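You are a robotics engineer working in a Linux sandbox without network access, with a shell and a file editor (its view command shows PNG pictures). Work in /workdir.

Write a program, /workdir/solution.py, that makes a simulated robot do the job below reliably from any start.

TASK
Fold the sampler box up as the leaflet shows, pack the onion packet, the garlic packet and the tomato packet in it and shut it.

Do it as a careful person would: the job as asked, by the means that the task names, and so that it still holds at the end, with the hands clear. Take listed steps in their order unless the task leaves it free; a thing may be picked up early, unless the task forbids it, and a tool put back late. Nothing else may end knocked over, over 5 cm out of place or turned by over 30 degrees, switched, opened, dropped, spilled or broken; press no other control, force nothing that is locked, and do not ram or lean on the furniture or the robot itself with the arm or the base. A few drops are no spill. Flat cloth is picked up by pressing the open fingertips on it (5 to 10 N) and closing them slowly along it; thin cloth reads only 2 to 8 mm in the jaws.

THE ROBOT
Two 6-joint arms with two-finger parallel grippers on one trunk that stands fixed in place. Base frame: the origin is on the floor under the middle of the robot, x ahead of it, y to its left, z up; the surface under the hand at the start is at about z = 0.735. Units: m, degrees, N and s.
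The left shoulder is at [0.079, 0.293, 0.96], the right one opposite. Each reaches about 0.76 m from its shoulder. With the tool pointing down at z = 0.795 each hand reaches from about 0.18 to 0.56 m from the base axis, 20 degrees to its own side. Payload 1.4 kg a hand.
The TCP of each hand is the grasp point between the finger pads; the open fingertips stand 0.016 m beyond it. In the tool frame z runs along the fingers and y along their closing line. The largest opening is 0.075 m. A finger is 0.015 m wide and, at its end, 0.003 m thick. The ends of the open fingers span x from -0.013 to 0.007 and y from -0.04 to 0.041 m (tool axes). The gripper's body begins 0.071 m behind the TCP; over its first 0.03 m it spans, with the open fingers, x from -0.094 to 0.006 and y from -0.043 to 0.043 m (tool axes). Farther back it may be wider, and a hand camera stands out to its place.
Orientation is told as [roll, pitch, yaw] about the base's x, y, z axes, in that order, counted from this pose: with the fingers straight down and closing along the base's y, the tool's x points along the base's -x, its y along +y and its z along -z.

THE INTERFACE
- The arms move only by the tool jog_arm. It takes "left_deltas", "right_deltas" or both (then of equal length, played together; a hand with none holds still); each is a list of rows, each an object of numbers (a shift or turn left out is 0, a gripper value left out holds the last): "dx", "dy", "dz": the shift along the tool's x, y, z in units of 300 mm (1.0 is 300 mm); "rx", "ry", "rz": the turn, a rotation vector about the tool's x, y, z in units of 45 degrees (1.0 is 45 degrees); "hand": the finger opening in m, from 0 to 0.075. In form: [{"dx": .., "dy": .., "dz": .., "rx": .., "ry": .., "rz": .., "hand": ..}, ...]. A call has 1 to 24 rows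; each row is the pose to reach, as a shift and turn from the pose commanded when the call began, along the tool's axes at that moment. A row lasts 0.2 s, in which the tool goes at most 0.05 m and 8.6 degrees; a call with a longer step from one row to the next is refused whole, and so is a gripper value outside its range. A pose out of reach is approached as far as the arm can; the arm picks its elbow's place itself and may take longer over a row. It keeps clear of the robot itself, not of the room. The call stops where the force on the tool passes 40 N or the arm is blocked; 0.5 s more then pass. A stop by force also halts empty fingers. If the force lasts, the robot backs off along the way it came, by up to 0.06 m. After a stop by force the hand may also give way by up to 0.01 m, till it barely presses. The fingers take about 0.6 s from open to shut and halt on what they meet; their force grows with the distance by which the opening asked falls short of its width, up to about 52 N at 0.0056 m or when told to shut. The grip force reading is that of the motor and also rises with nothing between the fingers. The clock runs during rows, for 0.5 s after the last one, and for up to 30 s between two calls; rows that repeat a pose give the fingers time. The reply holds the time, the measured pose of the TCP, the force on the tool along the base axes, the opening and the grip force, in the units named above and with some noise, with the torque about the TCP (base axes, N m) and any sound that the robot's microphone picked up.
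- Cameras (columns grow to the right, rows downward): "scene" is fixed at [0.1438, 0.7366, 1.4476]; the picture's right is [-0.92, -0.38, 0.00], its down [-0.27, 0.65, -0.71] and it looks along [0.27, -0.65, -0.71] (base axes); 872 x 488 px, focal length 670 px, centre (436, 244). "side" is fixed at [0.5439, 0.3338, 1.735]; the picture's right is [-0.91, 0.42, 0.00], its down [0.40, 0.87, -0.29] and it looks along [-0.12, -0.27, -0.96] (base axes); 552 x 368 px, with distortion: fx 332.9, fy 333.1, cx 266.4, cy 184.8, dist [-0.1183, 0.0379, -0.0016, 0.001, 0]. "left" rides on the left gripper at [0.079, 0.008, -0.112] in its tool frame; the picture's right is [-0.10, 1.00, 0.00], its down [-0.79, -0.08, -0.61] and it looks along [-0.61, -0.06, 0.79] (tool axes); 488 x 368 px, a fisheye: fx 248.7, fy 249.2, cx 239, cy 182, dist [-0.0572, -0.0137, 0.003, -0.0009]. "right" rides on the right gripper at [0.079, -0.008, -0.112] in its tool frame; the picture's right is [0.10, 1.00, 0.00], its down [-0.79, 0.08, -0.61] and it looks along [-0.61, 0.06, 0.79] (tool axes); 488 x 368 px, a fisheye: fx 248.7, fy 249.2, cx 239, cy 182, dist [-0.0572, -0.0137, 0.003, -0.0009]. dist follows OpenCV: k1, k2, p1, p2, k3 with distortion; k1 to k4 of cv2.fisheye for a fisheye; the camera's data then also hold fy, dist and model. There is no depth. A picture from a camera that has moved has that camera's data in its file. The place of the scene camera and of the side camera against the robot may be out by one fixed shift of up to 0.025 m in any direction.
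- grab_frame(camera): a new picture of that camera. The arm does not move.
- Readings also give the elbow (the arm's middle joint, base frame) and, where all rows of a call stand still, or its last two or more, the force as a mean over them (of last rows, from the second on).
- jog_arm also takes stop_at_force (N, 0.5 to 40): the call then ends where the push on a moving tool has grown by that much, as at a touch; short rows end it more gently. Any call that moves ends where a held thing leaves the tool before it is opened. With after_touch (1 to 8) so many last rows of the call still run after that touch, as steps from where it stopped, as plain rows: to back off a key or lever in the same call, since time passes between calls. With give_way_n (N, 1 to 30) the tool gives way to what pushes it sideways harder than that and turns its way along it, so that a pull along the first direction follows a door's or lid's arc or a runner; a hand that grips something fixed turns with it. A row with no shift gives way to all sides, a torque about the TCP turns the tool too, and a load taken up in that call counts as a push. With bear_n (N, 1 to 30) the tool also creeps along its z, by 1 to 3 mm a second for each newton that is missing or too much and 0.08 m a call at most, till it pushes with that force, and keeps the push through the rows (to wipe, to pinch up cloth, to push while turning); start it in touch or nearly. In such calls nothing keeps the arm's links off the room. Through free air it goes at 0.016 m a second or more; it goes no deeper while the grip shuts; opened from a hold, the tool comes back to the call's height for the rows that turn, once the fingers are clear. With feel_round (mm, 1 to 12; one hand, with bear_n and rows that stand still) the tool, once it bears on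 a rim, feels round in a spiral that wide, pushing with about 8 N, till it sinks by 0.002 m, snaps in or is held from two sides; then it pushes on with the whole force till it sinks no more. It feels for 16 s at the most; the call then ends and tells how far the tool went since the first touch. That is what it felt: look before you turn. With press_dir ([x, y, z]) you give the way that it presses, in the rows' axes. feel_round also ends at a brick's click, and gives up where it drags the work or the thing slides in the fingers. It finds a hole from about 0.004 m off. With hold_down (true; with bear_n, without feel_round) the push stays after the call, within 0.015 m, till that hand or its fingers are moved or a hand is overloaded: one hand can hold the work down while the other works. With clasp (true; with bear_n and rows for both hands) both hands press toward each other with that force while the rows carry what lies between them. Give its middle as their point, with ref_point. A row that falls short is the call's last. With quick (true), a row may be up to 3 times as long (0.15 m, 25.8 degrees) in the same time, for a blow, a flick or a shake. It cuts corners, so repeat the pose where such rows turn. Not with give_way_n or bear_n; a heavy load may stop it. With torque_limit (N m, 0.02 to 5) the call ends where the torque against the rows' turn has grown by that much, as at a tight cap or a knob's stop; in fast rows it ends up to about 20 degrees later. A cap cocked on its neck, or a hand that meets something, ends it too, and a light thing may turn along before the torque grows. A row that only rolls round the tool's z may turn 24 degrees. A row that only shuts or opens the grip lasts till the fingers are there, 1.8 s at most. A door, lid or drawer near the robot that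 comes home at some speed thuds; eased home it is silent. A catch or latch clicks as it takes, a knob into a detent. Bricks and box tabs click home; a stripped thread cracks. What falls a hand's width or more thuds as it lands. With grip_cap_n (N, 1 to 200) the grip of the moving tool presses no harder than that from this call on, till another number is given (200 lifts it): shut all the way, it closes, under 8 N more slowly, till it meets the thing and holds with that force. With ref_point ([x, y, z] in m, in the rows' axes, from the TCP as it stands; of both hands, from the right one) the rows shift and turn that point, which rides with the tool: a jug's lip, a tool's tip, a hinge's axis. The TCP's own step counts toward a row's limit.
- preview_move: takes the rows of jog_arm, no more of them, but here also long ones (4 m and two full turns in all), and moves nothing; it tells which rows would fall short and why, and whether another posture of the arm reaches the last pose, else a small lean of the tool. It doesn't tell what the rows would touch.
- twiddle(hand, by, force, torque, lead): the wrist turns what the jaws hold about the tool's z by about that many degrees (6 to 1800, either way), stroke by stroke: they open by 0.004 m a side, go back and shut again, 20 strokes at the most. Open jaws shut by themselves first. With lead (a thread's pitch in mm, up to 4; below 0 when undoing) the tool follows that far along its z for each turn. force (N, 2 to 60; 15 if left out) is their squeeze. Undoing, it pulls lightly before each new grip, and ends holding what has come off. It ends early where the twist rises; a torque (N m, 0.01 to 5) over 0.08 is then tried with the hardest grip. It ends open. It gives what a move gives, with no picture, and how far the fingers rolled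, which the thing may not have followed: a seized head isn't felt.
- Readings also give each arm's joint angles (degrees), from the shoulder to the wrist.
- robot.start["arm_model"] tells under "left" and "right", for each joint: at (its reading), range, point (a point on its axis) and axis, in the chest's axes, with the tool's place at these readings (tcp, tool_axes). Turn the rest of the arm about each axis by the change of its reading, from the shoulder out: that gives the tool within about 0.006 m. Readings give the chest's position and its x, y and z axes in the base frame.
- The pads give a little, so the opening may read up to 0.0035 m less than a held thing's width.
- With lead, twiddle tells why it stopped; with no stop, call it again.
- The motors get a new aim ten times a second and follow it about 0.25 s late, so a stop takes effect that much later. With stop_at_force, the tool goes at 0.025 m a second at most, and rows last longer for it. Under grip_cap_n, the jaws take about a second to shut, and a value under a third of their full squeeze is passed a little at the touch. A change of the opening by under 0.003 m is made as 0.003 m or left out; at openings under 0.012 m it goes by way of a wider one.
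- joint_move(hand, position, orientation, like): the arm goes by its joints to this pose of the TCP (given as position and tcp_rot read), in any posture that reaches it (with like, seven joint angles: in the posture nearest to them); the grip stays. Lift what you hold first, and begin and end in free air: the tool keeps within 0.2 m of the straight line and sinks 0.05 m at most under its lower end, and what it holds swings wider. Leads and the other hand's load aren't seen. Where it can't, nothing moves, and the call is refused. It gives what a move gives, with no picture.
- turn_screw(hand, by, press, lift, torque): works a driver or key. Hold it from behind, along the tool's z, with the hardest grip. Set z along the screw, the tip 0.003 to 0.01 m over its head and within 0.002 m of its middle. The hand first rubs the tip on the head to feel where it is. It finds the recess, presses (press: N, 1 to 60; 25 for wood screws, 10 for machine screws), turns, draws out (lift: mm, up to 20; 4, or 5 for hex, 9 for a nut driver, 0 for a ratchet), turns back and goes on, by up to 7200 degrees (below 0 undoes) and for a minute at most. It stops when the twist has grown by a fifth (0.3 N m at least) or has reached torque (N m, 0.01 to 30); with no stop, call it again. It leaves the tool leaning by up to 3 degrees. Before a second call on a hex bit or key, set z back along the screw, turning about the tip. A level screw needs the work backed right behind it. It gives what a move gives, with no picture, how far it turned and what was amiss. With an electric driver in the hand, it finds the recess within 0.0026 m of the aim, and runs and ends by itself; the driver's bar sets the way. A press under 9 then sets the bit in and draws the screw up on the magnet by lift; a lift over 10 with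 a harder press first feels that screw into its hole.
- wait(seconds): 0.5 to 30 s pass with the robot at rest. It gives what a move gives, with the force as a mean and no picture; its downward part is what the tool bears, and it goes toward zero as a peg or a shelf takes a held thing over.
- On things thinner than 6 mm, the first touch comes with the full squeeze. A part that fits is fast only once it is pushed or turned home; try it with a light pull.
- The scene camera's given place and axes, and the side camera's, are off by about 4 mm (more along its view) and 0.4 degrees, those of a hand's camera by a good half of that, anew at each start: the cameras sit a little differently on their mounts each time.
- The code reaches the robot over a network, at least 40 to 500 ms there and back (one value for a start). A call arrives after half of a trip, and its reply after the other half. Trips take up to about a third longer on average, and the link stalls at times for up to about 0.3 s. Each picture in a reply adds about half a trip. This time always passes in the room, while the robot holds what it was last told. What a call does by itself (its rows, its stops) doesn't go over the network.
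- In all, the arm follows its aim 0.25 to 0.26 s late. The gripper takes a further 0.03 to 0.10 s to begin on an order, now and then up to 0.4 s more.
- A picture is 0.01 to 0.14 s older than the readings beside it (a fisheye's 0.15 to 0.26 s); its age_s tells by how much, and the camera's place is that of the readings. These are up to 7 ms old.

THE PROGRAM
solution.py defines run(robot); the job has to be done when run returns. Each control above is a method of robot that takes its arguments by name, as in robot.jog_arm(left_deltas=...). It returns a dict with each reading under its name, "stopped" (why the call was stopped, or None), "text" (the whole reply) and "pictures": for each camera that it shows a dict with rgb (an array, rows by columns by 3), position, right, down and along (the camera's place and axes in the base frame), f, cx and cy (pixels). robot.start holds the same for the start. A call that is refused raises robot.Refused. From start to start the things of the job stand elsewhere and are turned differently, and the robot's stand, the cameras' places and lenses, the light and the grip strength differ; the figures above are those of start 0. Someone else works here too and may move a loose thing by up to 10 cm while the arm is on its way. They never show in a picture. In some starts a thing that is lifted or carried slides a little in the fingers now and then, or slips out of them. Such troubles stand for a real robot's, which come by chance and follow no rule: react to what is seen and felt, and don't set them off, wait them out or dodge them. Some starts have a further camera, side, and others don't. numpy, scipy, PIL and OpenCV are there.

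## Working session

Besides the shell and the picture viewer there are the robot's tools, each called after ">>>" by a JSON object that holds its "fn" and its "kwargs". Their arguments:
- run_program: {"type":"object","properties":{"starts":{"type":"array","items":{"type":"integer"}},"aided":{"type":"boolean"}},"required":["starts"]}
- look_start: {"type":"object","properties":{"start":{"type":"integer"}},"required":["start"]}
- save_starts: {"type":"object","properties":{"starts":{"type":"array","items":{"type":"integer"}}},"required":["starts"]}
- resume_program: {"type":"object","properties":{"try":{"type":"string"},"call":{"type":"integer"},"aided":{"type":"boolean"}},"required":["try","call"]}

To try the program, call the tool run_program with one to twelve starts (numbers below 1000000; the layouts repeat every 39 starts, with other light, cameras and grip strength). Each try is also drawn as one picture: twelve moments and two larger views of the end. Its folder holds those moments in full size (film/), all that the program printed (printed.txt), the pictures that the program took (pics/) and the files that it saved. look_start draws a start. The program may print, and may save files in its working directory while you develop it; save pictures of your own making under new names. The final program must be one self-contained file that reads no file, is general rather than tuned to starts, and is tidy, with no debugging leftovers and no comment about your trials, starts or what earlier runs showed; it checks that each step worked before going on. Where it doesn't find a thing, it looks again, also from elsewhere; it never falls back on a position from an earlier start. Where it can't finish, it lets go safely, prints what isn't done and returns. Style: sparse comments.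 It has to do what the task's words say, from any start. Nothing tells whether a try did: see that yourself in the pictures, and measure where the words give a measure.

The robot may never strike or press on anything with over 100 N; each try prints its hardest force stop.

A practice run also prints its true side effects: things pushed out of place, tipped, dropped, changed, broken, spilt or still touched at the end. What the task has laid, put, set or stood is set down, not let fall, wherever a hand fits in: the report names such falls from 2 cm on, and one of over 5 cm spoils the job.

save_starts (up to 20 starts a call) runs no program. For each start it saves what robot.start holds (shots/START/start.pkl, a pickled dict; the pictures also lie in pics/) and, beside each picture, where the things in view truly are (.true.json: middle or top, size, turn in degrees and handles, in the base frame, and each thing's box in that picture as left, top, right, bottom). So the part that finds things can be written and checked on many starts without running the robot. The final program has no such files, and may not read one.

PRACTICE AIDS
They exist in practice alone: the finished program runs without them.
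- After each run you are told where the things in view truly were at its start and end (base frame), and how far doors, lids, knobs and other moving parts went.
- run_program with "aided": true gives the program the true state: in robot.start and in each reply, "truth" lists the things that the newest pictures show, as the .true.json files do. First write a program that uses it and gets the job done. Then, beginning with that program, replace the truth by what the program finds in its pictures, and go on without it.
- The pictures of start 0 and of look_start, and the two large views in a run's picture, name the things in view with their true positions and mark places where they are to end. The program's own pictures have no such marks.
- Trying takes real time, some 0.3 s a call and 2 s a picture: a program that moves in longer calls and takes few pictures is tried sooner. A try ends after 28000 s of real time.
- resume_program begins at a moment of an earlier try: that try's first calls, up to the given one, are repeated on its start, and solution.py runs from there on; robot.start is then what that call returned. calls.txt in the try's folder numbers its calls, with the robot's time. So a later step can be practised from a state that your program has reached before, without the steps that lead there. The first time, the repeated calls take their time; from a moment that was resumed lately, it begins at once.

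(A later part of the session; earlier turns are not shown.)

View /workdir/pics/leaf.png

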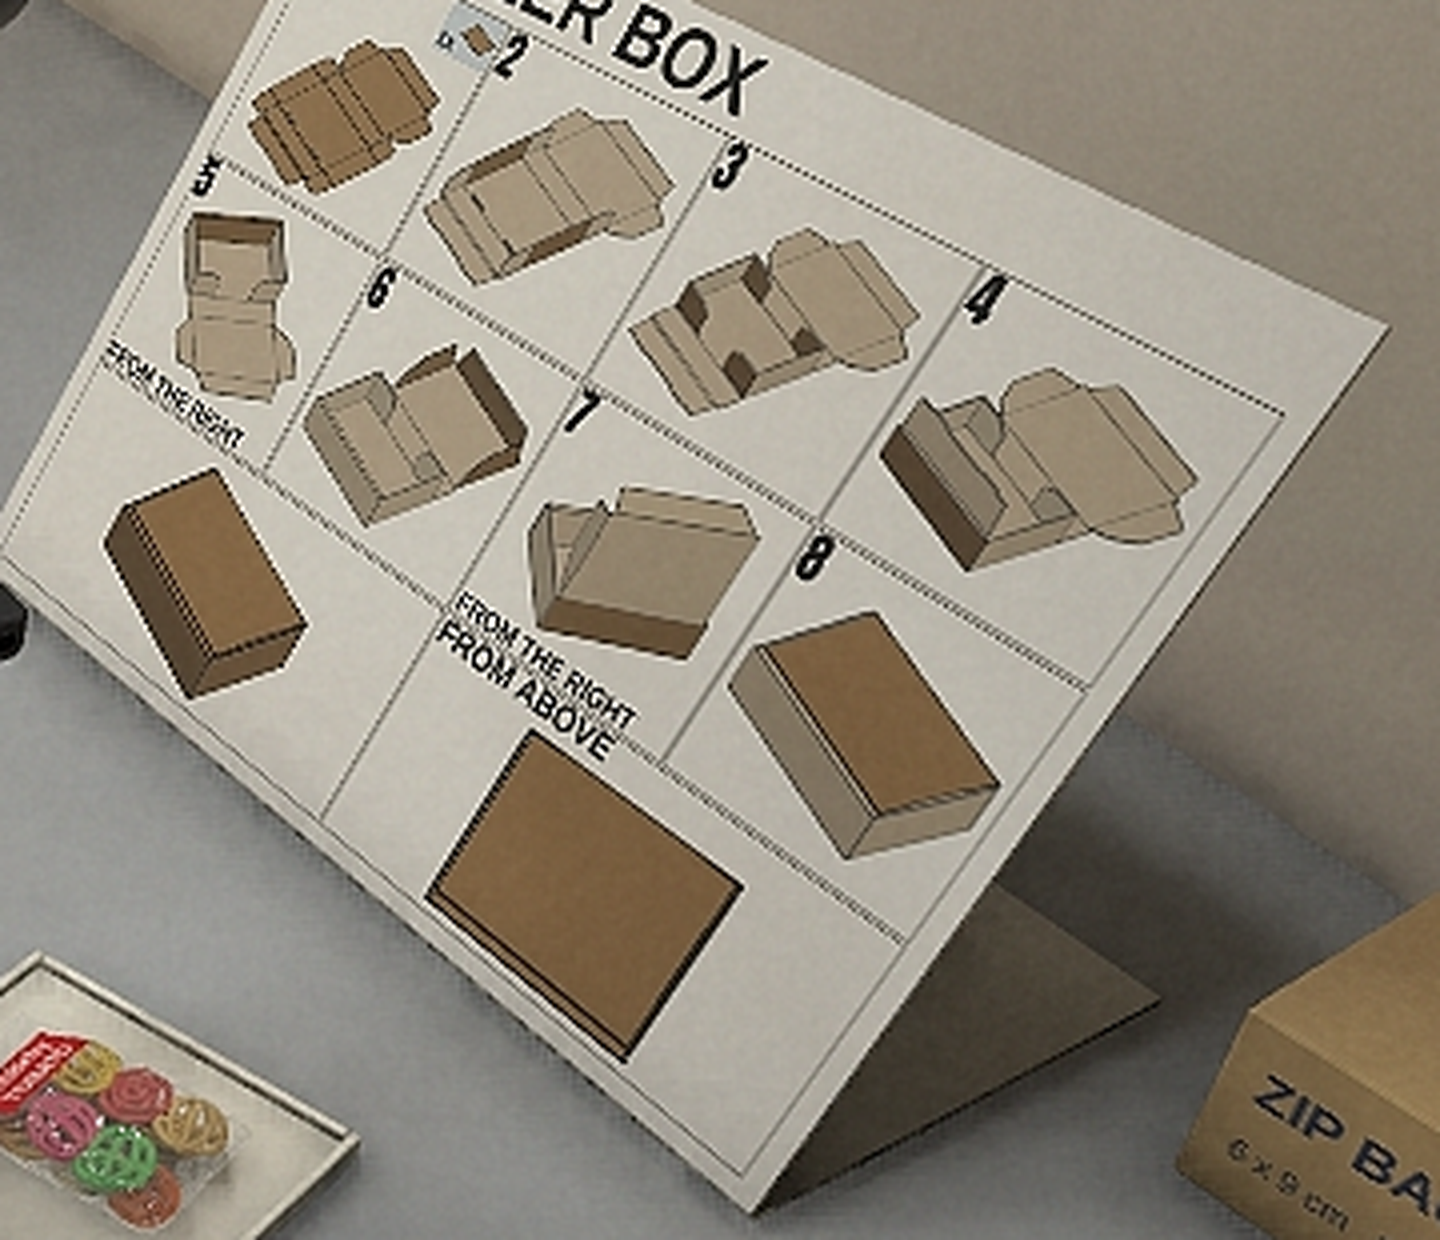

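```bash
cd /workdir; cat > geo0.py <<'E'
import json,pickle,glob,numpy as np,collections
acc=collections.defaultdict(lambda: collections.defaultdict(list))
for i in range(39):
    th={}
    for f in glob.glob(f'shots/{i}/pics/*.true.json'):
        for t in json.load(open(f))['things']: th[t['name']]=t
    b=th['sampler box']; c=np.array(b['centre'])
    # yaw from pivots
    try:
        d=np.array(th['sampler box left side']['pivot'])-np.array(th['sampler box right side']['pivot'])
    except KeyError: continue
    a=np.arctan2(-d[1],-d[0])
    a=np.radians(b['yaw'])
    R=np.array([[np.cos(a),-np.sin(a),0],[np.sin(a),np.cos(a),0],[0,0,1]])
    for n,t in th.items():
        if n.startswith('sampler'):
            for k in ('centre','pivot','top'):
                if k in t: acc[n][k].append(R.T@(np.array(t[k])-c)*1000)
            if 'axis' in t: acc[n]['axis'].append(R.T@np.array(t['axis']))
            if 'handles' in t: acc[n]['h'].append(R.T@(np.array(t['handles'][0])-c)*1000)
            if 'shut_open' in t: acc[n]['so'].append(t['shut_open']+[t['now']])
for n in sorted(acc):
    print(n,{k:np.round(np.mean(v,0),1).tolist() for k,v in acc[n].items()}, len(acc[n]['centre']))
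E
python3 geo0.py
cat > rect.py <<'E'
import json,pickle,glob,numpy as np,cv2,sys
def proj(cam,P):
    P=np.asarray(P,float)-np.array(cam['position'])
    x=P@np.array(cam['right']);y=P@np.array(cam['down']);z=P@np.array(cam['along'])
    m=cam.get('model');fy=cam.get('fy',cam['f'])
    if m=='fisheye':
        r=np.hypot(x,y)+1e-12;t=np.arctan2(r,z);k=cam['dist']
        td=t*(1+k[0]*t**2+k[1]*t**4+k[2]*t**6+k[3]*t**8)
        u,v=x/r*td,y/r*td
    else:
        u,v=x/z,y/z
        if m=='radial':
            k1,k2,p1,p2,k3=cam['dist'];r2=u*u+v*v;g=1+k1*r2+k2*r2**2+k3*r2**3
            u,v=u*g+2*p1*u*v+p2*(r2+2*u*u),v*g+p1*(r2+2*v*v)+2*p2*u*v
    return np.stack([cam['f']*u+cam['cx'],fy*v+cam['cy']],-1)
def truth(i):
    th={}
    for f in glob.glob(f'shots/{i}/pics/*.true.json'):
        for t in json.load(open(f))['things']: th[t['name']]=t
    return th
def rect(i,camn,s=3,z=0.738):
    st=pickle.load(open(f'shots/{i}/start.pkl','rb'));cam=st['pictures'][camn]
    b=truth(i)['sampler box'];a=np.radians(b['yaw'])
    X,Y=np.meshgrid(np.arange(-180,180,1/s)/1000,np.arange(320,-210,-1/s)/1000)
    P=np.stack([b['centre'][0]+np.cos(a)*X-np.sin(a)*Y,b['centre'][1]+np.sin(a)*X+np.cos(a)*Y,X*0+z],-1)
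    uv=proj(cam,P).astype(np.float32)
    return cv2.remap(cam['rgb'],uv[...,0],uv[...,1],cv2.INTER_CUBIC)
if __name__=='__main__':
    ims=[rect(i,'scene',2) for i in (4,6)]
    cv2.imwrite('pics/r.png',np.hstack(ims)[...,::-1])
E
python3 rect.py
```

```text
sampler box {'centre': [0.0, 0.0, 0.0]} 38
sampler box back wall {'centre': [-0.2, 92.8, 0.0], 'pivot': [-0.2, 69.0, 0.0], 'axis': [1.0, 0.0, 0.0], 'so': [90.0, 0.0, 0.0]} 38
sampler box front wall {'centre': [-0.1, -92.9, 0.0], 'pivot': [-0.1, -69.0, 0.0], 'axis': [-1.0, -0.0, 0.0], 'so': [90.0, 0.0, 0.0]} 37
sampler box inner wall {'centre': [0.1, -146.0, 0.0], 'pivot': [-0.1, -122.9, 0.0], 'axis': [-1.0, -0.0, 0.0], 'h': [0.1, -161.1, 0.0], 'so': [90.0, 0.0, 0.0]} 35
sampler box inside {'top': [-0.1, 1.7, 2.0]} 0
sampler box left back ear {'centre': [-120.2, 91.9, 0.0], 'pivot': [-121.0, 65.4, 0.0], 'axis': [1.0, 0.0, 0.0], 'h': [-110.7, 111.9, 0.0], 'so': [90.0, 0.0, 0.0]} 33
sampler box left front ear {'centre': [-120.0, -95.2, 0.0], 'pivot': [-120.8, -66.0, 0.0], 'axis': [-1.0, -0.0, 0.0], 'h': [-110.3, -117.9, 0.0], 'so': [90.0, 0.0, 0.0]} 33
sampler box left lid wing {'centre': [-110.1, 183.0, 0.0], 'pivot': [-92.4, 180.1, 0.0], 'axis': [-0.0, 1.0, 0.0], 'h': [-123.6, 193.7, 0.0], 'so': [90.0, 0.0, 0.0]} 14
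sampler box left side {'centre': [-120.2, -0.1, 0.0], 'pivot': [-96.5, -0.1, 0.0], 'axis': [-0.0, 1.0, 0.0], 'so': [90.0, 0.0, 0.0]} 38
sampler box lid {'centre': [-0.2, 180.2, 0.0], 'pivot': [-0.1, 116.0, 0.0], 'axis': [1.0, -0.0, 0.0], 'so': [90.0, 0.0, 0.0]} 17
sampler box lid flap {'centre': [-1.0, 263.2, 0.0], 'pivot': [-1.5, 244.2, 0.0], 'axis': [1.0, 0.0, 0.0], 'h': [-1.3, 274.6, 0.0], 'so': [90.0, 0.0, 0.0]} 1
sampler box right back ear {'centre': [119.9, 92.3, 0.0], 'pivot': [120.6, 65.9, 0.0], 'axis': [1.0, 0.0, 0.0], 'h': [115.5, 112.3, 0.0], 'so': [90.0, 0.0, 0.0]} 29
sampler box right front ear {'centre': [120.0, -94.7, 0.0], 'pivot': [120.7, -65.5, 0.0], 'axis': [-1.0, -0.0, 0.0], 'h': [115.8, -117.6, 0.0], 'so': [90.0, 0.0, 0.0]} 34
sampler box right lid wing {'centre': [109.9, 183.0, 0.0], 'pivot': [92.2, 180.1, 0.0], 'axis': [-0.0, -1.0, 0.0], 'h': [123.3, 193.9, 0.0], 'so': [90.0, 0.0, 0.0]} 8
sampler box right side {'centre': [120.2, 0.2, 0.0], 'pivot': [96.5, 0.1, 0.0], 'axis': [0.0, -1.0, 0.0], 'so': [90.0, 0.0, 0.0]} 38
sampler box wall top {'centre': [-0.0, -119.7, 0.0], 'pivot': [0.1, -116.1, 0.0], 'axis': [-1.0, -0.0, 0.0], 'so': [90.0, 0.0, 0.0]} 37
```

View /workdir/pics/r.png

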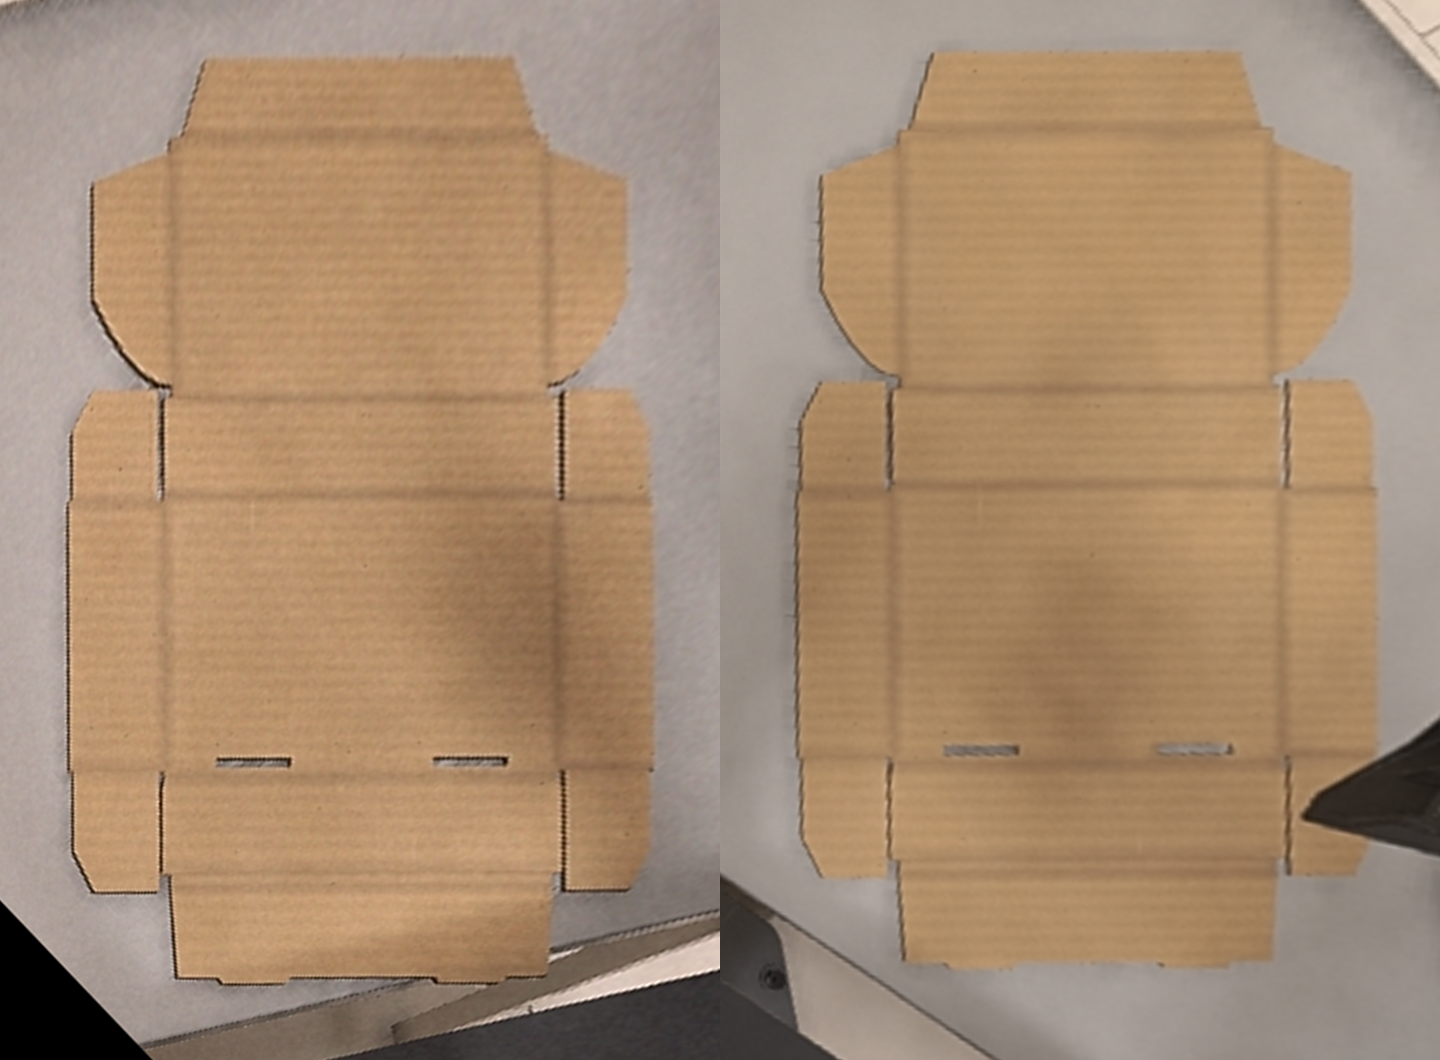

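```bash
cd /workdir; python3 - <<'E'
from rect import *
ims=[]
for i,h in ((0,'left'),(4,'left'),(6,'left'),(9,'right'),(11,'left'),(13,'left')):
    st=pickle.load(open(f'shots/{i}/start.pkl','rb'));cam=st['pictures']['scene']
    p=np.array(st[h+'_position'])+[0.02,0,0.06]
    u,v=proj(cam,p).astype(int)
    im=cv2.copyMakeBorder(cam['rgb'],300,300,300,300,0)[v+300-100:v+300+100,u+300-120:u+300+120]
    im=(255*(im/255.)**0.55).astype(np.uint8)
    ims.append(cv2.resize(im,None,fx=2.2,fy=2.2,interpolation=cv2.INTER_CUBIC))
cv2.imwrite('pics/r.png',np.vstack([np.hstack(ims[:3]),np.hstack(ims[3:])])[...,::-1])
st=pickle.load(open(f'shots/4/start.pkl','rb'))
cv2.imwrite('pics/r2.png',cv2.resize(np.hstack([st['pictures'][k]['rgb'] for k in ('left','right')]),None,fx=1.5,fy=1.5,interpolation=cv2.INTER_CUBIC)[...,::-1])
E
pip list 2>/dev/null | head -40; which gcc g++ cc
```

```text
which: no gcc in (/usr/local/sbin:/usr/local/bin:/usr/sbin:/usr/bin:/sbin:/bin)
which: no g++ in (/usr/local/sbin:/usr/local/bin:/usr/sbin:/usr/bin:/sbin:/bin)
which: no cc in (/usr/local/sbin:/usr/local/bin:/usr/sbin:/usr/bin:/sbin:/bin)
```

View /workdir/pics/r.png

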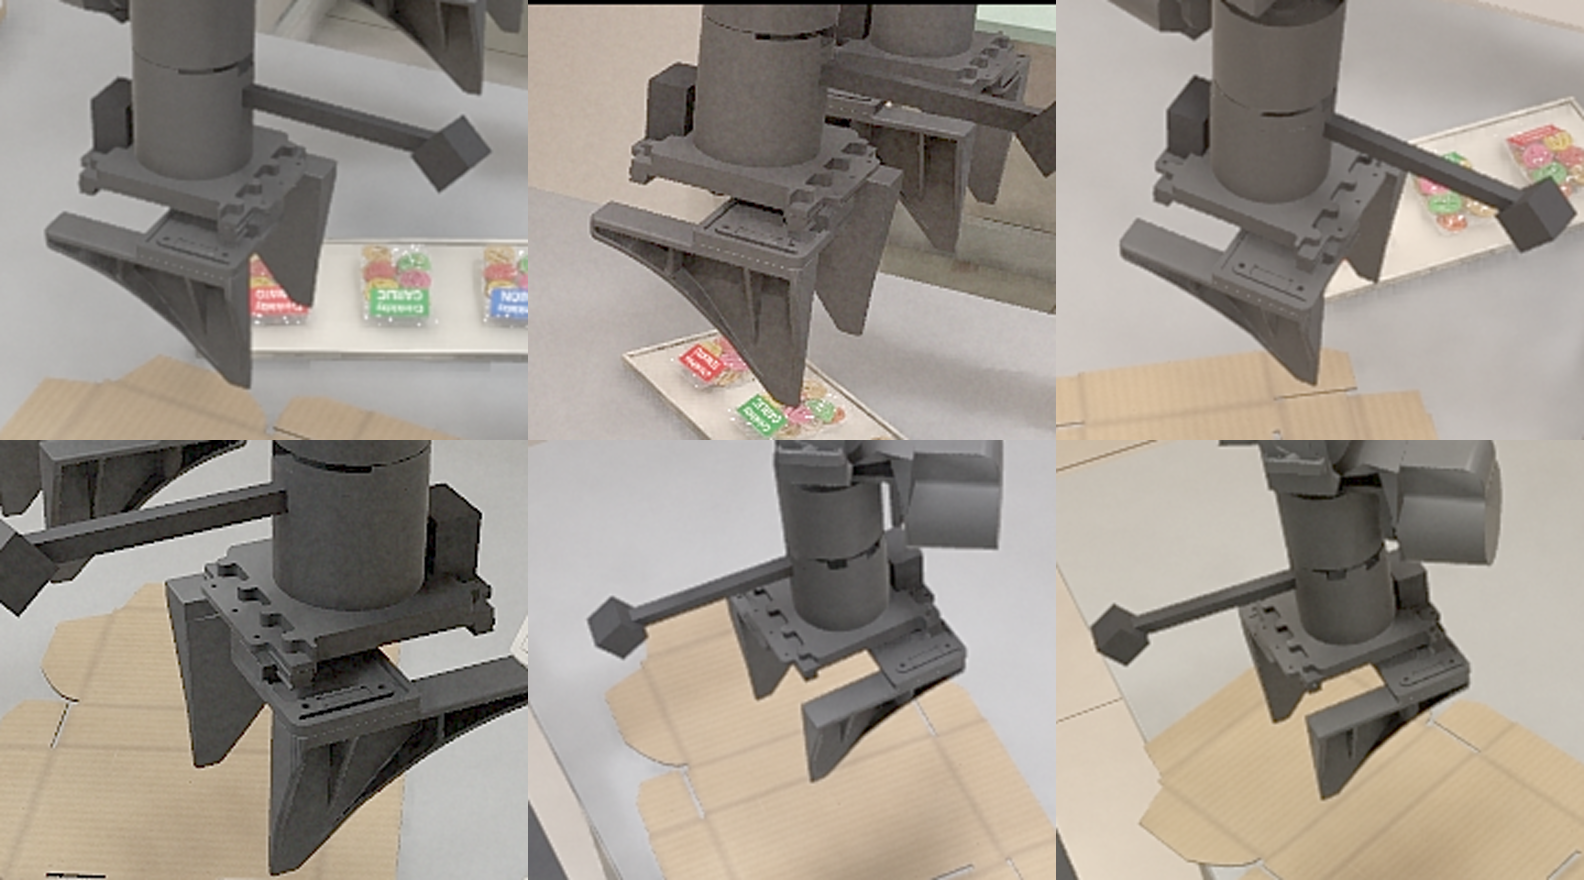

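View /workdir/pics/r2.png

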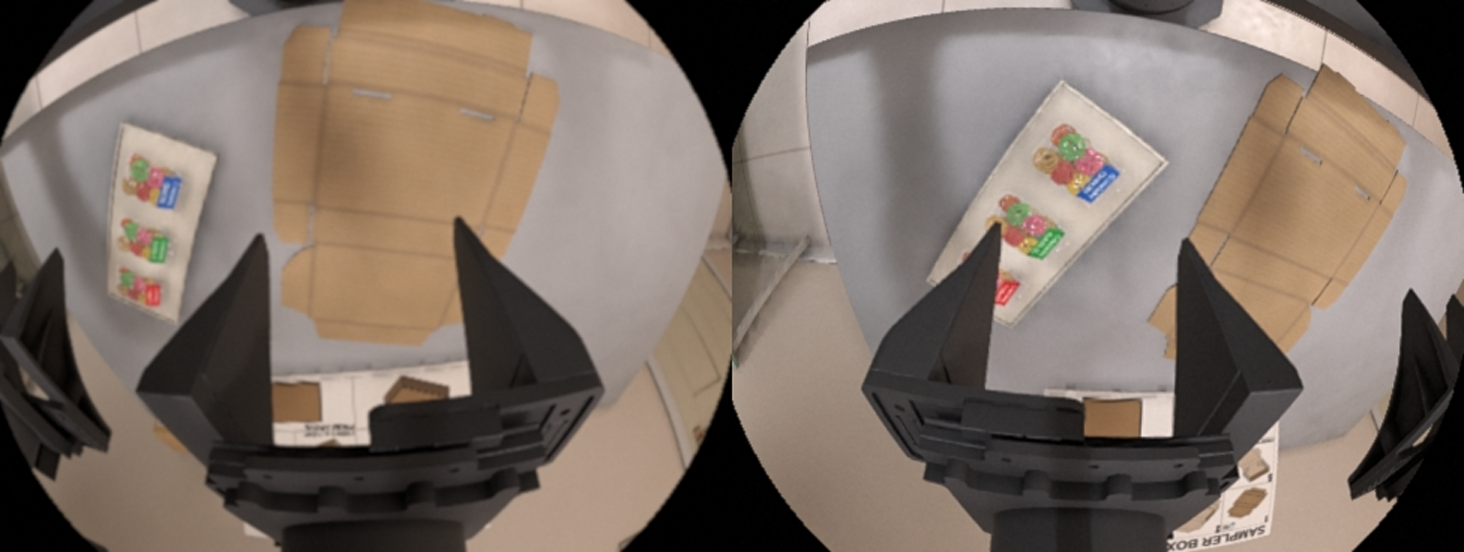

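```bash
cd /workdir; cat > solution.py <<'E'
import numpy as np, time, pickle
def run(robot):
    print([a for a in dir(robot) if not a.startswith('_')])
    t=time.time()
    r=robot.jog_arm(left_deltas=[{"dz":0.1},{"dz":0.2},{"dz":0.3,"hand":0.0}])
    print(time.time()-t, list(r), list(r['pictures']));print(r['text'])
    t=time.time()
    r=robot.wait(seconds=0.5);print(time.time()-t,r['text'], list(r))
    t=time.time()
    r=robot.grab_frame(camera='left');print(time.time()-t,r['text'], list(r))
    print(r.get('truth'))
    t=time.time()
    r=robot.preview_move(left_deltas=[{"dx":-1.0},{"dx":-2.0}]);print(time.time()-t,r['text'], list(r))
    t=time.time()
    r=robot.jog_arm(left_deltas=[{"dz":0.05*i} for i in range(1,10)],stop_at_force=6);print(time.time()-t,r['text'])
    r=robot.wait(seconds=0.5);print(r['text'])
    r=robot.jog_arm(left_deltas=[{"dz":0.0}]*3);print(r['text'])
    r=robot.jog_arm(left_deltas=[{"dz":-0.1}]*3);print(r['text'])
E
```

```text
(no output)
```

>>> {"fn": "run_program", "kwargs": {"starts": [4], "aided": true}}

```text
start 4: the program ran to its end; ended at 13 s after 8 calls; force stops 0; side effects: none; picture: runs/003_start4/film.png
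truly, at the start (base frame, m): sampler box middle [0.376, 0.166, 0.736], turned -103.0 degrees; onion packet middle [0.359, -0.12, 0.751], turned -35.0 degrees; sampler box inside top [0.378, 0.166, 0.738], turned -103.0 degrees; garlic packet middle [0.433, -0.167, 0.751], turned -32.0 degrees; tomato packet middle [0.508, -0.213, 0.751], turned -29.0 degrees; sampler box right front ear middle [0.257, 0.07, 0.736], turned to -0.0 degrees (shut 90.0, open 0.0); sampler box right side middle [0.349, 0.049, 0.736], turned to 0.0 degrees (shut 90.0, open 0.0); sampler box front wall middle [0.286, 0.187, 0.736], turned to -0.0 degrees (shut 90.0, open 0.0); packet tray middle [0.433, -0.167, 0.74], turned -122.0 degrees; sampler box wall top middle [0.259, 0.193, 0.736], turned to -0.0 degrees (shut 90.0, open 0.0); sampler box inner wall middle [0.234, 0.199, 0.736], turned to -0.0 degrees (shut 90.0, open 0.0); sampler box right back ear middle [0.439, 0.029, 0.736], turned to 0.0 degrees (shut 90.0, open 0.0); sampler box back wall middle [0.467, 0.146, 0.736], turned to -0.0 degrees (shut 90.0, open 0.0); sampler box left front ear middle [0.31, 0.304, 0.736], turned to -0.0 degrees (shut 90.0, open 0.0); sampler box left side middle [0.403, 0.284, 0.736], turned to 0.0 degrees (shut 90.0, open 0.0); sampler box left back ear middle [0.493, 0.263, 0.736], turned to 0.0 degrees (shut 90.0, open 0.0)
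truly, at the end (base frame, m): sampler box middle [0.376, 0.166, 0.736], turned -103.0 degrees; onion packet middle [0.359, -0.12, 0.751], turned -35.0 degrees; sampler box inside top [0.378, 0.166, 0.738], turned -103.0 degrees; garlic packet middle [0.433, -0.167, 0.751], turned -32.0 degrees; tomato packet middle [0.508, -0.213, 0.751], turned -29.0 degrees; sampler box right front ear middle [0.257, 0.07, 0.736], turned to -0.0 degrees (shut 90.0, open 0.0); sampler box front wall middle [0.286, 0.187, 0.736], turned to -0.0 degrees (shut 90.0, open 0.0); sampler box right side middle [0.349, 0.049, 0.736], turned to 0.0 degrees (shut 90.0, open 0.0); sampler box wall top middle [0.259, 0.193, 0.736], turned to -0.0 degrees (shut 90.0, open 0.0); sampler box inner wall middle [0.234, 0.199, 0.736], turned to -0.0 degrees (shut 90.0, open 0.0); sampler box right back ear middle [0.439, 0.029, 0.736], turned to 0.0 degrees (shut 90.0, open 0.0); sampler box back wall middle [0.467, 0.146, 0.736], turned to -0.0 degrees (shut 90.0, open 0.0); sampler box left front ear middle [0.31, 0.304, 0.736], turned to -0.0 degrees (shut 90.0, open 0.0); sampler box left side middle [0.403, 0.284, 0.736], turned to 0.0 degrees (shut 90.0, open 0.0); sampler box left back ear middle [0.493, 0.263, 0.736], turned to 0.0 degrees (shut 90.0, open 0.0); sampler box right lid wing middle [0.53, 0.019, 0.736], turned to 0.0 degrees (shut 90.0, open 0.0)
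truly, parts that move: sampler box right front ear turns from 90 (shut) to 0 (open) degrees: -0 at the start, -0 to -0 on the way, -0 at the end; sampler box right side turns from 90 (shut) to 0 (open) degrees: 0 at the start, 0 to 0 on the way, 0 at the end; sampler box front wall turns from 90 (shut) to 0 (open) degrees: -0 at the start, -0 to -0 on the way, -0 at the end; sampler box wall top turns from 90 (shut) to 0 (open) degrees: -0 at the start, -0 to -0 on the way, -0 at the end; sampler box inner wall turns from 90 (shut) to 0 (open) degrees: -0 at the start, -0 to -0 on the way, -0 at the end; sampler box right back ear turns from 90 (shut) to 0 (open) degrees: 0 at the start, 0 to 0 on the way, 0 at the end; sampler box back wall turns from 90 (shut) to 0 (open) degrees: -0 at the start, -0 to -0 on the way, -0 at the end; sampler box left front ear turns from 90 (shut) to 0 (open) degrees: -0 at the start, -0 to -0 on the way, -0 at the end
ol's z of: [160.0, -80.0]
chest position: [0.0002, -0.0, 0.9598]
chest axes: [[1.0, 0.0, 0.0], [0.0, 1.0, 0.0], [0.0, 0.0, 1.0]]
t: 10.5
left_position: [0.3138, 0.1108, 0.7665]
left_tcp_rot: [-1.2, -0.5, -0.8]
left_force: [0.3, -0.2, 1.4]
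left_mean force: [0.56, -0.28, 2.7]
left_wrist_torque: [-0.02, 0.05, 0.01]
left_opening: 0.0
left_grip_force: 44.3
left_joint angles: [32.1, 33.4, 0.0, 113.7, 31.8, 89.2, 31.3]
left_elbow: [0.2, 0.212, 1.1799]
right_position: [0.312, -0.1134, 0.9671]
right_tcp_rot: [0.6, 0.0, 0.7]
right_force: [-0.4, -0.2, -0.2]
right_mean force: [0.08, -0.01, -0.28]
right_wrist_torque: [0.01, 0.02, 0.01]
right_opening: 0.075
right_grip_force: 0.0
right_joint angles: [32.0, 16.9, 0.0, 88.0, 74.8, 89.4, 31.4]
right_elbow: [0.1421, -0.2489, 1.2131]
chest position: [0.0002, -0.0, 0.9598]
chest axes: [[1.0, 0.0, 0.0], [0.0, 1.0, 0.0], [0.0, 0.0, 1.0]]
t: 11.8
left_position: [0.3136, 0.1109, 0.7664]
left_tcp_rot: [-1.2, -0.5, -0.8]
left_force: [0.6, -0.6, 2.1]
left_mean force: [0.16, 0.37, 2.82]
left_wrist_torque: [-0.02, 0.05, -0.01]
left_opening: 0.0
left_grip_force: 43.9
left_joint angles: [32.1, 33.4, 0.0, 113.7, 31.8, 89.2, 31.3]
left_elbow: [0.2, 0.212, 1.1799]
right_position: [0.312, -0.1134, 0.9671]
right_tcp_rot: [0.6, 0.0, 0.7]
right_force: [-0.7, 1.0, 0.1]
right_mean force: [-0.11, 0.01, 0.28]
right_wrist_torque: [-0.04, 0.0, 0.02]
right_opening: 0.075
right_grip_force: 0.1
right_joint angles: [32.0, 16.9, 0.0, 88.0, 74.8, 89.4, 31.4]
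right_elbow: [0.1421, -0.2489, 1.2131]
left joints allow a turn about the tool's z of: [160.0, -80.0]
chest position: [0.0002, -0.0, 0.9598]
chest axes: [[1.0, 0.0, 0.0], [0.0, 1.0, 0.0], [0.0, 0.0, 1.0]]
t: 13.1
left_position: [0.305, 0.1174, 0.7805]
left_tcp_rot: [0.0, 1.4, -0.7]
left_force: [-1.2, 0.0, -2.7]
left_mean force: [-0.12, -0.12, -2.81]
left_wrist_torque: [-0.03, -0.03, 0.04]
left_opening: 0.0
left_grip_force: 44.5
left_joint angles: [32.0, 31.3, 0.0, 113.6, 36.3, 89.2, 31.3]
left_elbow: [0.1929, 0.217, 1.1859]
right_position: [0.312, -0.1134, 0.9671]
right_tcp_rot: [0.6, 0.0, 0.7]
right_force: [-0.5, 0.9, 0.5]
right_mean force: [-0.1, 0.08, -0.07]
right_wrist_torque: [0.0, 0.01, 0.0]
right_opening: 0.075
right_grip_force: 0.0
right_joint angles: [32.0, 16.9, 0.0, 88.0, 74.8, 89.4, 31.4]
right_elbow: [0.1421, -0.2489, 1.2131]
left joints allow a turn about the tool's z of: [160.0, -80.0]
chest position: [0.0002, -0.0, 0.9598]
chest axes: [[1.0, 0.0, 0.0], [0.0, 1.0, 0.0], [0.0, 0.0, 1.0]]
```

```bash
cd /workdir; ls runs/003_start4 runs/003_start4/*/; cat runs/003_start4/calls.txt | cut -c1-200; grep -v -E '^(right_|chest|left_elbow|left_wrist|left_grip)' runs/003_start4/printed.txt | cut -c1-600 | head -75
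```

```text
runs/003_start4:
calls.txt
film
film.png
pics
printed.txt
solution.py

runs/003_start4/film/:
00_0s.png
01_0s.png
02_0s.png
03_9s.png
04_9s.png
05_9s.png
06_9s.png
07_9s.png
08_9s.png
09_13s.png
10_13s.png
11_13s.png

runs/003_start4/pics/:
000_left.json
000_left.png
000_right.json
000_right.png
000_scene.json
000_scene.png
000_side.json
000_side.png
003_left.json
003_left.png
1 1.7 s jog_arm
2 2.9 s wait
3 3.0 s grab_frame
4 3.3 s preview_move
5 9.3 s jog_arm
6 10.5 s wait
7 11.8 s jog_arm
8 13.1 s jog_arm
['Refused', 'start']
0.4383237361907959 ['stopped', 'text', 't', 'left_position', 'left_tcp_rot', 'left_force', 'left_wrist_torque', 'left_opening', 'left_grip_force', 'left_joint angles', 'left_elbow', 'right_position', 'right_tcp_rot', 'right_force', 'right_wrist_torque', 'right_opening', 'right_grip_force', 'right_joint angles', 'right_elbow', "left joints allow a turn about the tool's z of", 'chest position', 'chest axes', 'truth', 'pictures'] []
t: 1.7
left_position: [0.3109, 0.1141, 0.9008]
left_tcp_rot: [-1.1, -0.3, -0.8]
left_force: [-0.2, 0.1, 2.1]
left_opening: 0.0
left_joint angles: [31.9, 18.3, 0.0, 101.4, 59.4, 89.2, 31.1]
left joints allow a turn about the tool's z of: [160.0, -90.0]
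0.26848435401916504 t: 2.9
left_position: [0.311, 0.1141, 0.9007]
left_tcp_rot: [-1.1, -0.3, -0.8]
left_force: [0.1, 0.0, 2.5]
left_mean force: [0.18, 0.24, 1.94]
left_opening: 0.0
left_joint angles: [31.9, 18.3, 0.0, 101.4, 59.4, 89.2, 31.1]
0.4707303047180176 taken ['stopped', 'text', 'taken', 'truth', 'pictures']
[{'name': 'sampler box', 'centre': [0.376, 0.166, 0.736], 'size': [0.193, 0.138, 0.003], 'yaw': -103.0, 'tilt': 0, 'foot_top_z': [0.735, 0.738]}, {'name': 'onion packet', 'centre': [0.359, -0.12, 0.751], 'size': [0.052, 0.088, 0.02], 'yaw': -35.0, 'tilt': 0, 'foot_top_z': [0.741, 0.761]}, {'name': 'sampler box inside', 'top': [0.378, 0.166, 0.738], 'size': [0.166, 0.101], 'yaw': -103.0}, {'name': 'garlic packet', 'centre': [0.433, -0.167, 0.751], 'size': [0.052, 0.088, 0.02], 'yaw': -32.0, 'tilt': 0, 'foot_top_z': [0.741, 0.761]}, {'name': 'tomato packet', 'centre': [0.508, -0.213, 0.751], 'si
0.12450933456420898 left hand would fall short: row 1, 2 (row 1: joint 4 at its end (1 is at the shoulder); short by 0.128 m and 0.0 degrees; no clear posture reaches the last pose from here) ['stopped', 'text', 'left hand would fall short', 'truth', 'pictures']
1.498011589050293 t: 9.3
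left_position: [0.3135, 0.1113, 0.7665]
left_tcp_rot: [-1.1, -0.4, -0.8]
left_force: [1.2, -0.4, 1.6]
left_opening: 0.0
left_joint angles: [32.1, 33.4, 0.0, 113.7, 32.0, 89.2, 31.3]
left joints allow a turn about the tool's z of: [160.0, -80.0]
t: 10.5
left_position: [0.3138, 0.1108, 0.7665]
left_tcp_rot: [-1.2, -0.5, -0.8]
left_force: [0.3, -0.2, 1.4]
left_mean force: [0.56, -0.28, 2.7]
left_opening: 0.0
left_joint angles: [32.1, 33.4, 0.0, 113.7, 31.8, 89.2, 31.3]
t: 11.8
left_position: [0.3136, 0.1109, 0.7664]
left_tcp_rot: [-1.2, -0.5, -0.8]
left_force: [0.6, -0.6, 2.1]
left_mean force: [0.16, 0.37, 2.82]
left_opening: 0.0
left_joint angles: [32.1, 33.4, 0.0, 113.7, 31.8, 89.2, 31.3]
left joints allow a turn about the tool's z of: [160.0, -80.0]
t: 13.1
left_position: [0.305, 0.1174, 0.7805]
left_tcp_rot: [0.0, 1.4, -0.7]
left_force: [-1.2, 0.0, -2.7]
left_mean force: [-0.12, -0.12, -2.81]
left_opening: 0.0
left_joint angles: [32.0, 31.3, 0.0, 113.6, 36.3, 89.2, 31.3]
left joints allow a turn about the tool's z of: [160.0, -80.0]
```

```bash
mkdir -p /workdir/dev; cd /workdir; cat > solution.py <<'E'
import numpy as np, time, pickle
from scipy.spatial.transform import Rotation as Ro
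R0=np.diag([-1.,1,-1])
def ori(rpy): return Ro.from_euler('xyz',rpy,degrees=True).as_matrix()@R0
LOG=[]
def run(robot):
    cmd={}
    rng=np.random.default_rng(1)
    for h,s in (('left',1),('right',-1)):
        p=[0.33,0.15*s,0.9]
        r=robot.joint_move(hand=h,position=p,orientation=[0,0,0])
        cmd[h]=(np.array(p),ori([0,0,0]))
    def log(r,pics=None):
        LOG.append(dict(cmd=dict(cmd),r={k:v for k,v in r.items() if k not in('pictures','text')},pics=pics))
    log(robot.wait(seconds=0.5))
    def go(tg):
        n=1
        for h,(p,R) in tg.items():
            n=max(n,int(np.linalg.norm(p-cmd[h][0])/0.025)+1,int(np.degrees(Ro.from_matrix(cmd[h][1].T@R).magnitude())/6)+1)
        n=min(n,20)
        kw={}
        for h,(p,R) in tg.items():
            d=cmd[h][1].T@(p-cmd[h][0])/0.3;w=Ro.from_matrix(cmd[h][1].T@R).as_rotvec(degrees=True)/45
            kw[h+'_deltas']=[dict(zip(('dx','dy','dz','rx','ry','rz'),map(float,np.r_[d,w]*min(1,(i+1)/n)))) for i in range(n+4)]
            cmd[h]=(p,R)
        return robot.jog_arm(**kw)
    for i in range(24):
        tg={}
        for h,s in (('left',1),('right',-1)):
            p=np.array([rng.uniform(.28,.45),rng.uniform(.13,.3) if s>0 else rng.uniform(-.15,-.08),rng.uniform(.8,.9)])
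            tg[h]=(p,ori([rng.uniform(-25,25),rng.uniform(-30,10),rng.uniform(-50,20) if s>0 else rng.uniform(0,60)]))
        r=go(tg)
        log(r,{h:robot.grab_frame(camera=h)['pictures'][h] for h in ('left','right')})
        for k in range(3):
            tg={h:(cmd[h][0]+rng.normal(0,.008,3),cmd[h][1]) for h in cmd}
            r=go(tg);log(r)
    pickle.dump((robot.start,LOG),open('log.pkl','wb'))
    print(r['text'])
E
```

```text
(no output)
```

>>> {"fn": "run_program", "kwargs": {"starts": [4]}}

```text
start 4: the program ran to its end; ended at 206 s after 147 calls; force stops 0; side effects: none; picture: runs/004_start4/film.png
truly, at the start (base frame, m): sampler box middle [0.376, 0.166, 0.736], turned -103.0 degrees; onion packet middle [0.359, -0.12, 0.751], turned -35.0 degrees; sampler box inside top [0.378, 0.166, 0.738], turned -103.0 degrees; garlic packet middle [0.433, -0.167, 0.751], turned -32.0 degrees; tomato packet middle [0.508, -0.213, 0.751], turned -29.0 degrees; sampler box right front ear middle [0.257, 0.07, 0.736], turned to -0.0 degrees (shut 90.0, open 0.0); sampler box right side middle [0.349, 0.049, 0.736], turned to 0.0 degrees (shut 90.0, open 0.0); sampler box front wall middle [0.286, 0.187, 0.736], turned to -0.0 degrees (shut 90.0, open 0.0); packet tray middle [0.433, -0.167, 0.74], turned -122.0 degrees; sampler box wall top middle [0.259, 0.193, 0.736], turned to -0.0 degrees (shut 90.0, open 0.0); sampler box inner wall middle [0.234, 0.199, 0.736], turned to -0.0 degrees (shut 90.0, open 0.0); sampler box right back ear middle [0.439, 0.029, 0.736], turned to 0.0 degrees (shut 90.0, open 0.0); sampler box back wall middle [0.467, 0.146, 0.736], turned to -0.0 degrees (shut 90.0, open 0.0); sampler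 box left front ear middle [0.31, 0.304, 0.736], turned to -0.0 degrees (shut 90.0, open 0.0); sampler box left side middle [0.403, 0.284, 0.736], turned to 0.0 degrees (shut 90.0, open 0.0); sampler box left back ear middle [0.493, 0.263, 0.736], turned to 0.0 degrees (shut 90.0, open 0.0)
truly, at the end (base frame, m): sampler box middle [0.376, 0.166, 0.736], turned -103.0 degrees; onion packet middle [0.359, -0.12, 0.751], turned -35.0 degrees; sampler box inside top [0.378, 0.166, 0.738], turned -103.0 degrees; garlic packet middle [0.433, -0.167, 0.751], turned -32.0 degrees; tomato packet middle [0.508, -0.213, 0.751], turned -29.0 degrees; packet tray middle [0.433, -0.167, 0.74], turned -122.0 degrees; sampler box right back ear middle [0.439, 0.029, 0.736], turned to 0.0 degrees (shut 90.0, open 0.0); sampler box back wall middle [0.467, 0.146, 0.736], turned to -0.0 degrees (shut 90.0, open 0.0); sampler box right lid wing middle [0.53, 0.019, 0.736], turned to 0.0 degrees (shut 90.0, open 0.0); sampler box right side middle [0.349, 0.049, 0.736], turned to 0.0 degrees (shut 90.0, open 0.0); sampler box lid middle [0.552, 0.126, 0.736], turned to -0.0 degrees (shut 90.0, open 0.0); sampler box front wall middle [0.286, 0.187, 0.736], turned to -0.0 degrees (shut 90.0, open 0.0); sampler box right front ear middle [0.257, 0.07, 0.736], turned to -0.0 degrees (shut 90.0, open 0.0); sampler box left back ear middle [0.493, 0.263, 0.736], turned to 0.0 degrees (shut 90.0, open 0.0); sampler box left side middle [0.403, 0.284, 0.736], turned to 0.0 degrees (shut 90.0, open 0.0); sampler box wall top middle [0.259, 0.193, 0.736], turned to -0.0 degrees (shut 90.0, open 0.0)
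truly, parts that move: sampler box right front ear turns from 90 (shut) to 0 (open) degrees: -0 at the start, -0 to -0 on the way, -0 at the end; sampler box right side turns from 90 (shut) to 0 (open) degrees: 0 at the start, 0 to 0 on the way, 0 at the end; sampler box front wall turns from 90 (shut) to 0 (open) degrees: -0 at the start, -0 to -0 on the way, -0 at the end; sampler box wall top turns from 90 (shut) to 0 (open) degrees: -0 at the start, -0 to -0 on the way, -0 at the end; sampler box inner wall turns from 90 (shut) to 0 (open) degrees: -0 at the start, -0 to -0 on the way, -0 at the end; sampler box right back ear turns from 90 (shut) to 0 (open) degrees: 0 at the start, 0 to 0 on the way, 0 at the end; sampler box back wall turns from 90 (shut) to 0 (open) degrees: -0 at the start, -0 to -0 on the way, -0 at the end; sampler box left front ear turns from 90 (shut) to 0 (open) degrees: -0 at the start, -0 to -0 on the way, -0 at the end
t: 205.9
left_position: [0.4179, 0.103, 0.8717]
left_tcp_rot: [-3.9, -18.9, -26.4]
left_force: [-4.1, 2.8, -2.6]
left_mean force: [-4.18, 2.99, -1.78]
left_wrist_torque: [-0.03, -0.01, -0.1]
left_opening: 0.075
left_grip_force: 0.1
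left_joint angles: [27.3, 25.7, 0.0, 97.8, 37.6, 86.4, 0.9]
left_elbow: [0.1791, 0.2381, 1.198]
right_position: [0.4205, -0.076, 0.798]
right_tcp_rot: [-10.1, -0.3, 2.6]
right_force: [3.4, 1.6, -2.8]
right_mean force: [3.24, 1.39, -2.38]
right_wrist_torque: [0.05, -0.09, 0.09]
right_opening: 0.075
right_grip_force: 0.1
right_joint angles: [32.4, 56.4, 0.0, 63.5, 64.9, 99.0, 30.2]
right_elbow: [0.2631, -0.171, 1.1059]
left joints allow a turn about the tool's z of: [120.0, -120.0]
right joints allow a turn about the tool's z of: [80.0, -40.0]
chest position: [0.0002, -0.0, 0.9598]
chest axes: [[1.0, 0.0, 0.0], [0.0, 1.0, 0.0], [0.0, 0.0, 1.0]]
```

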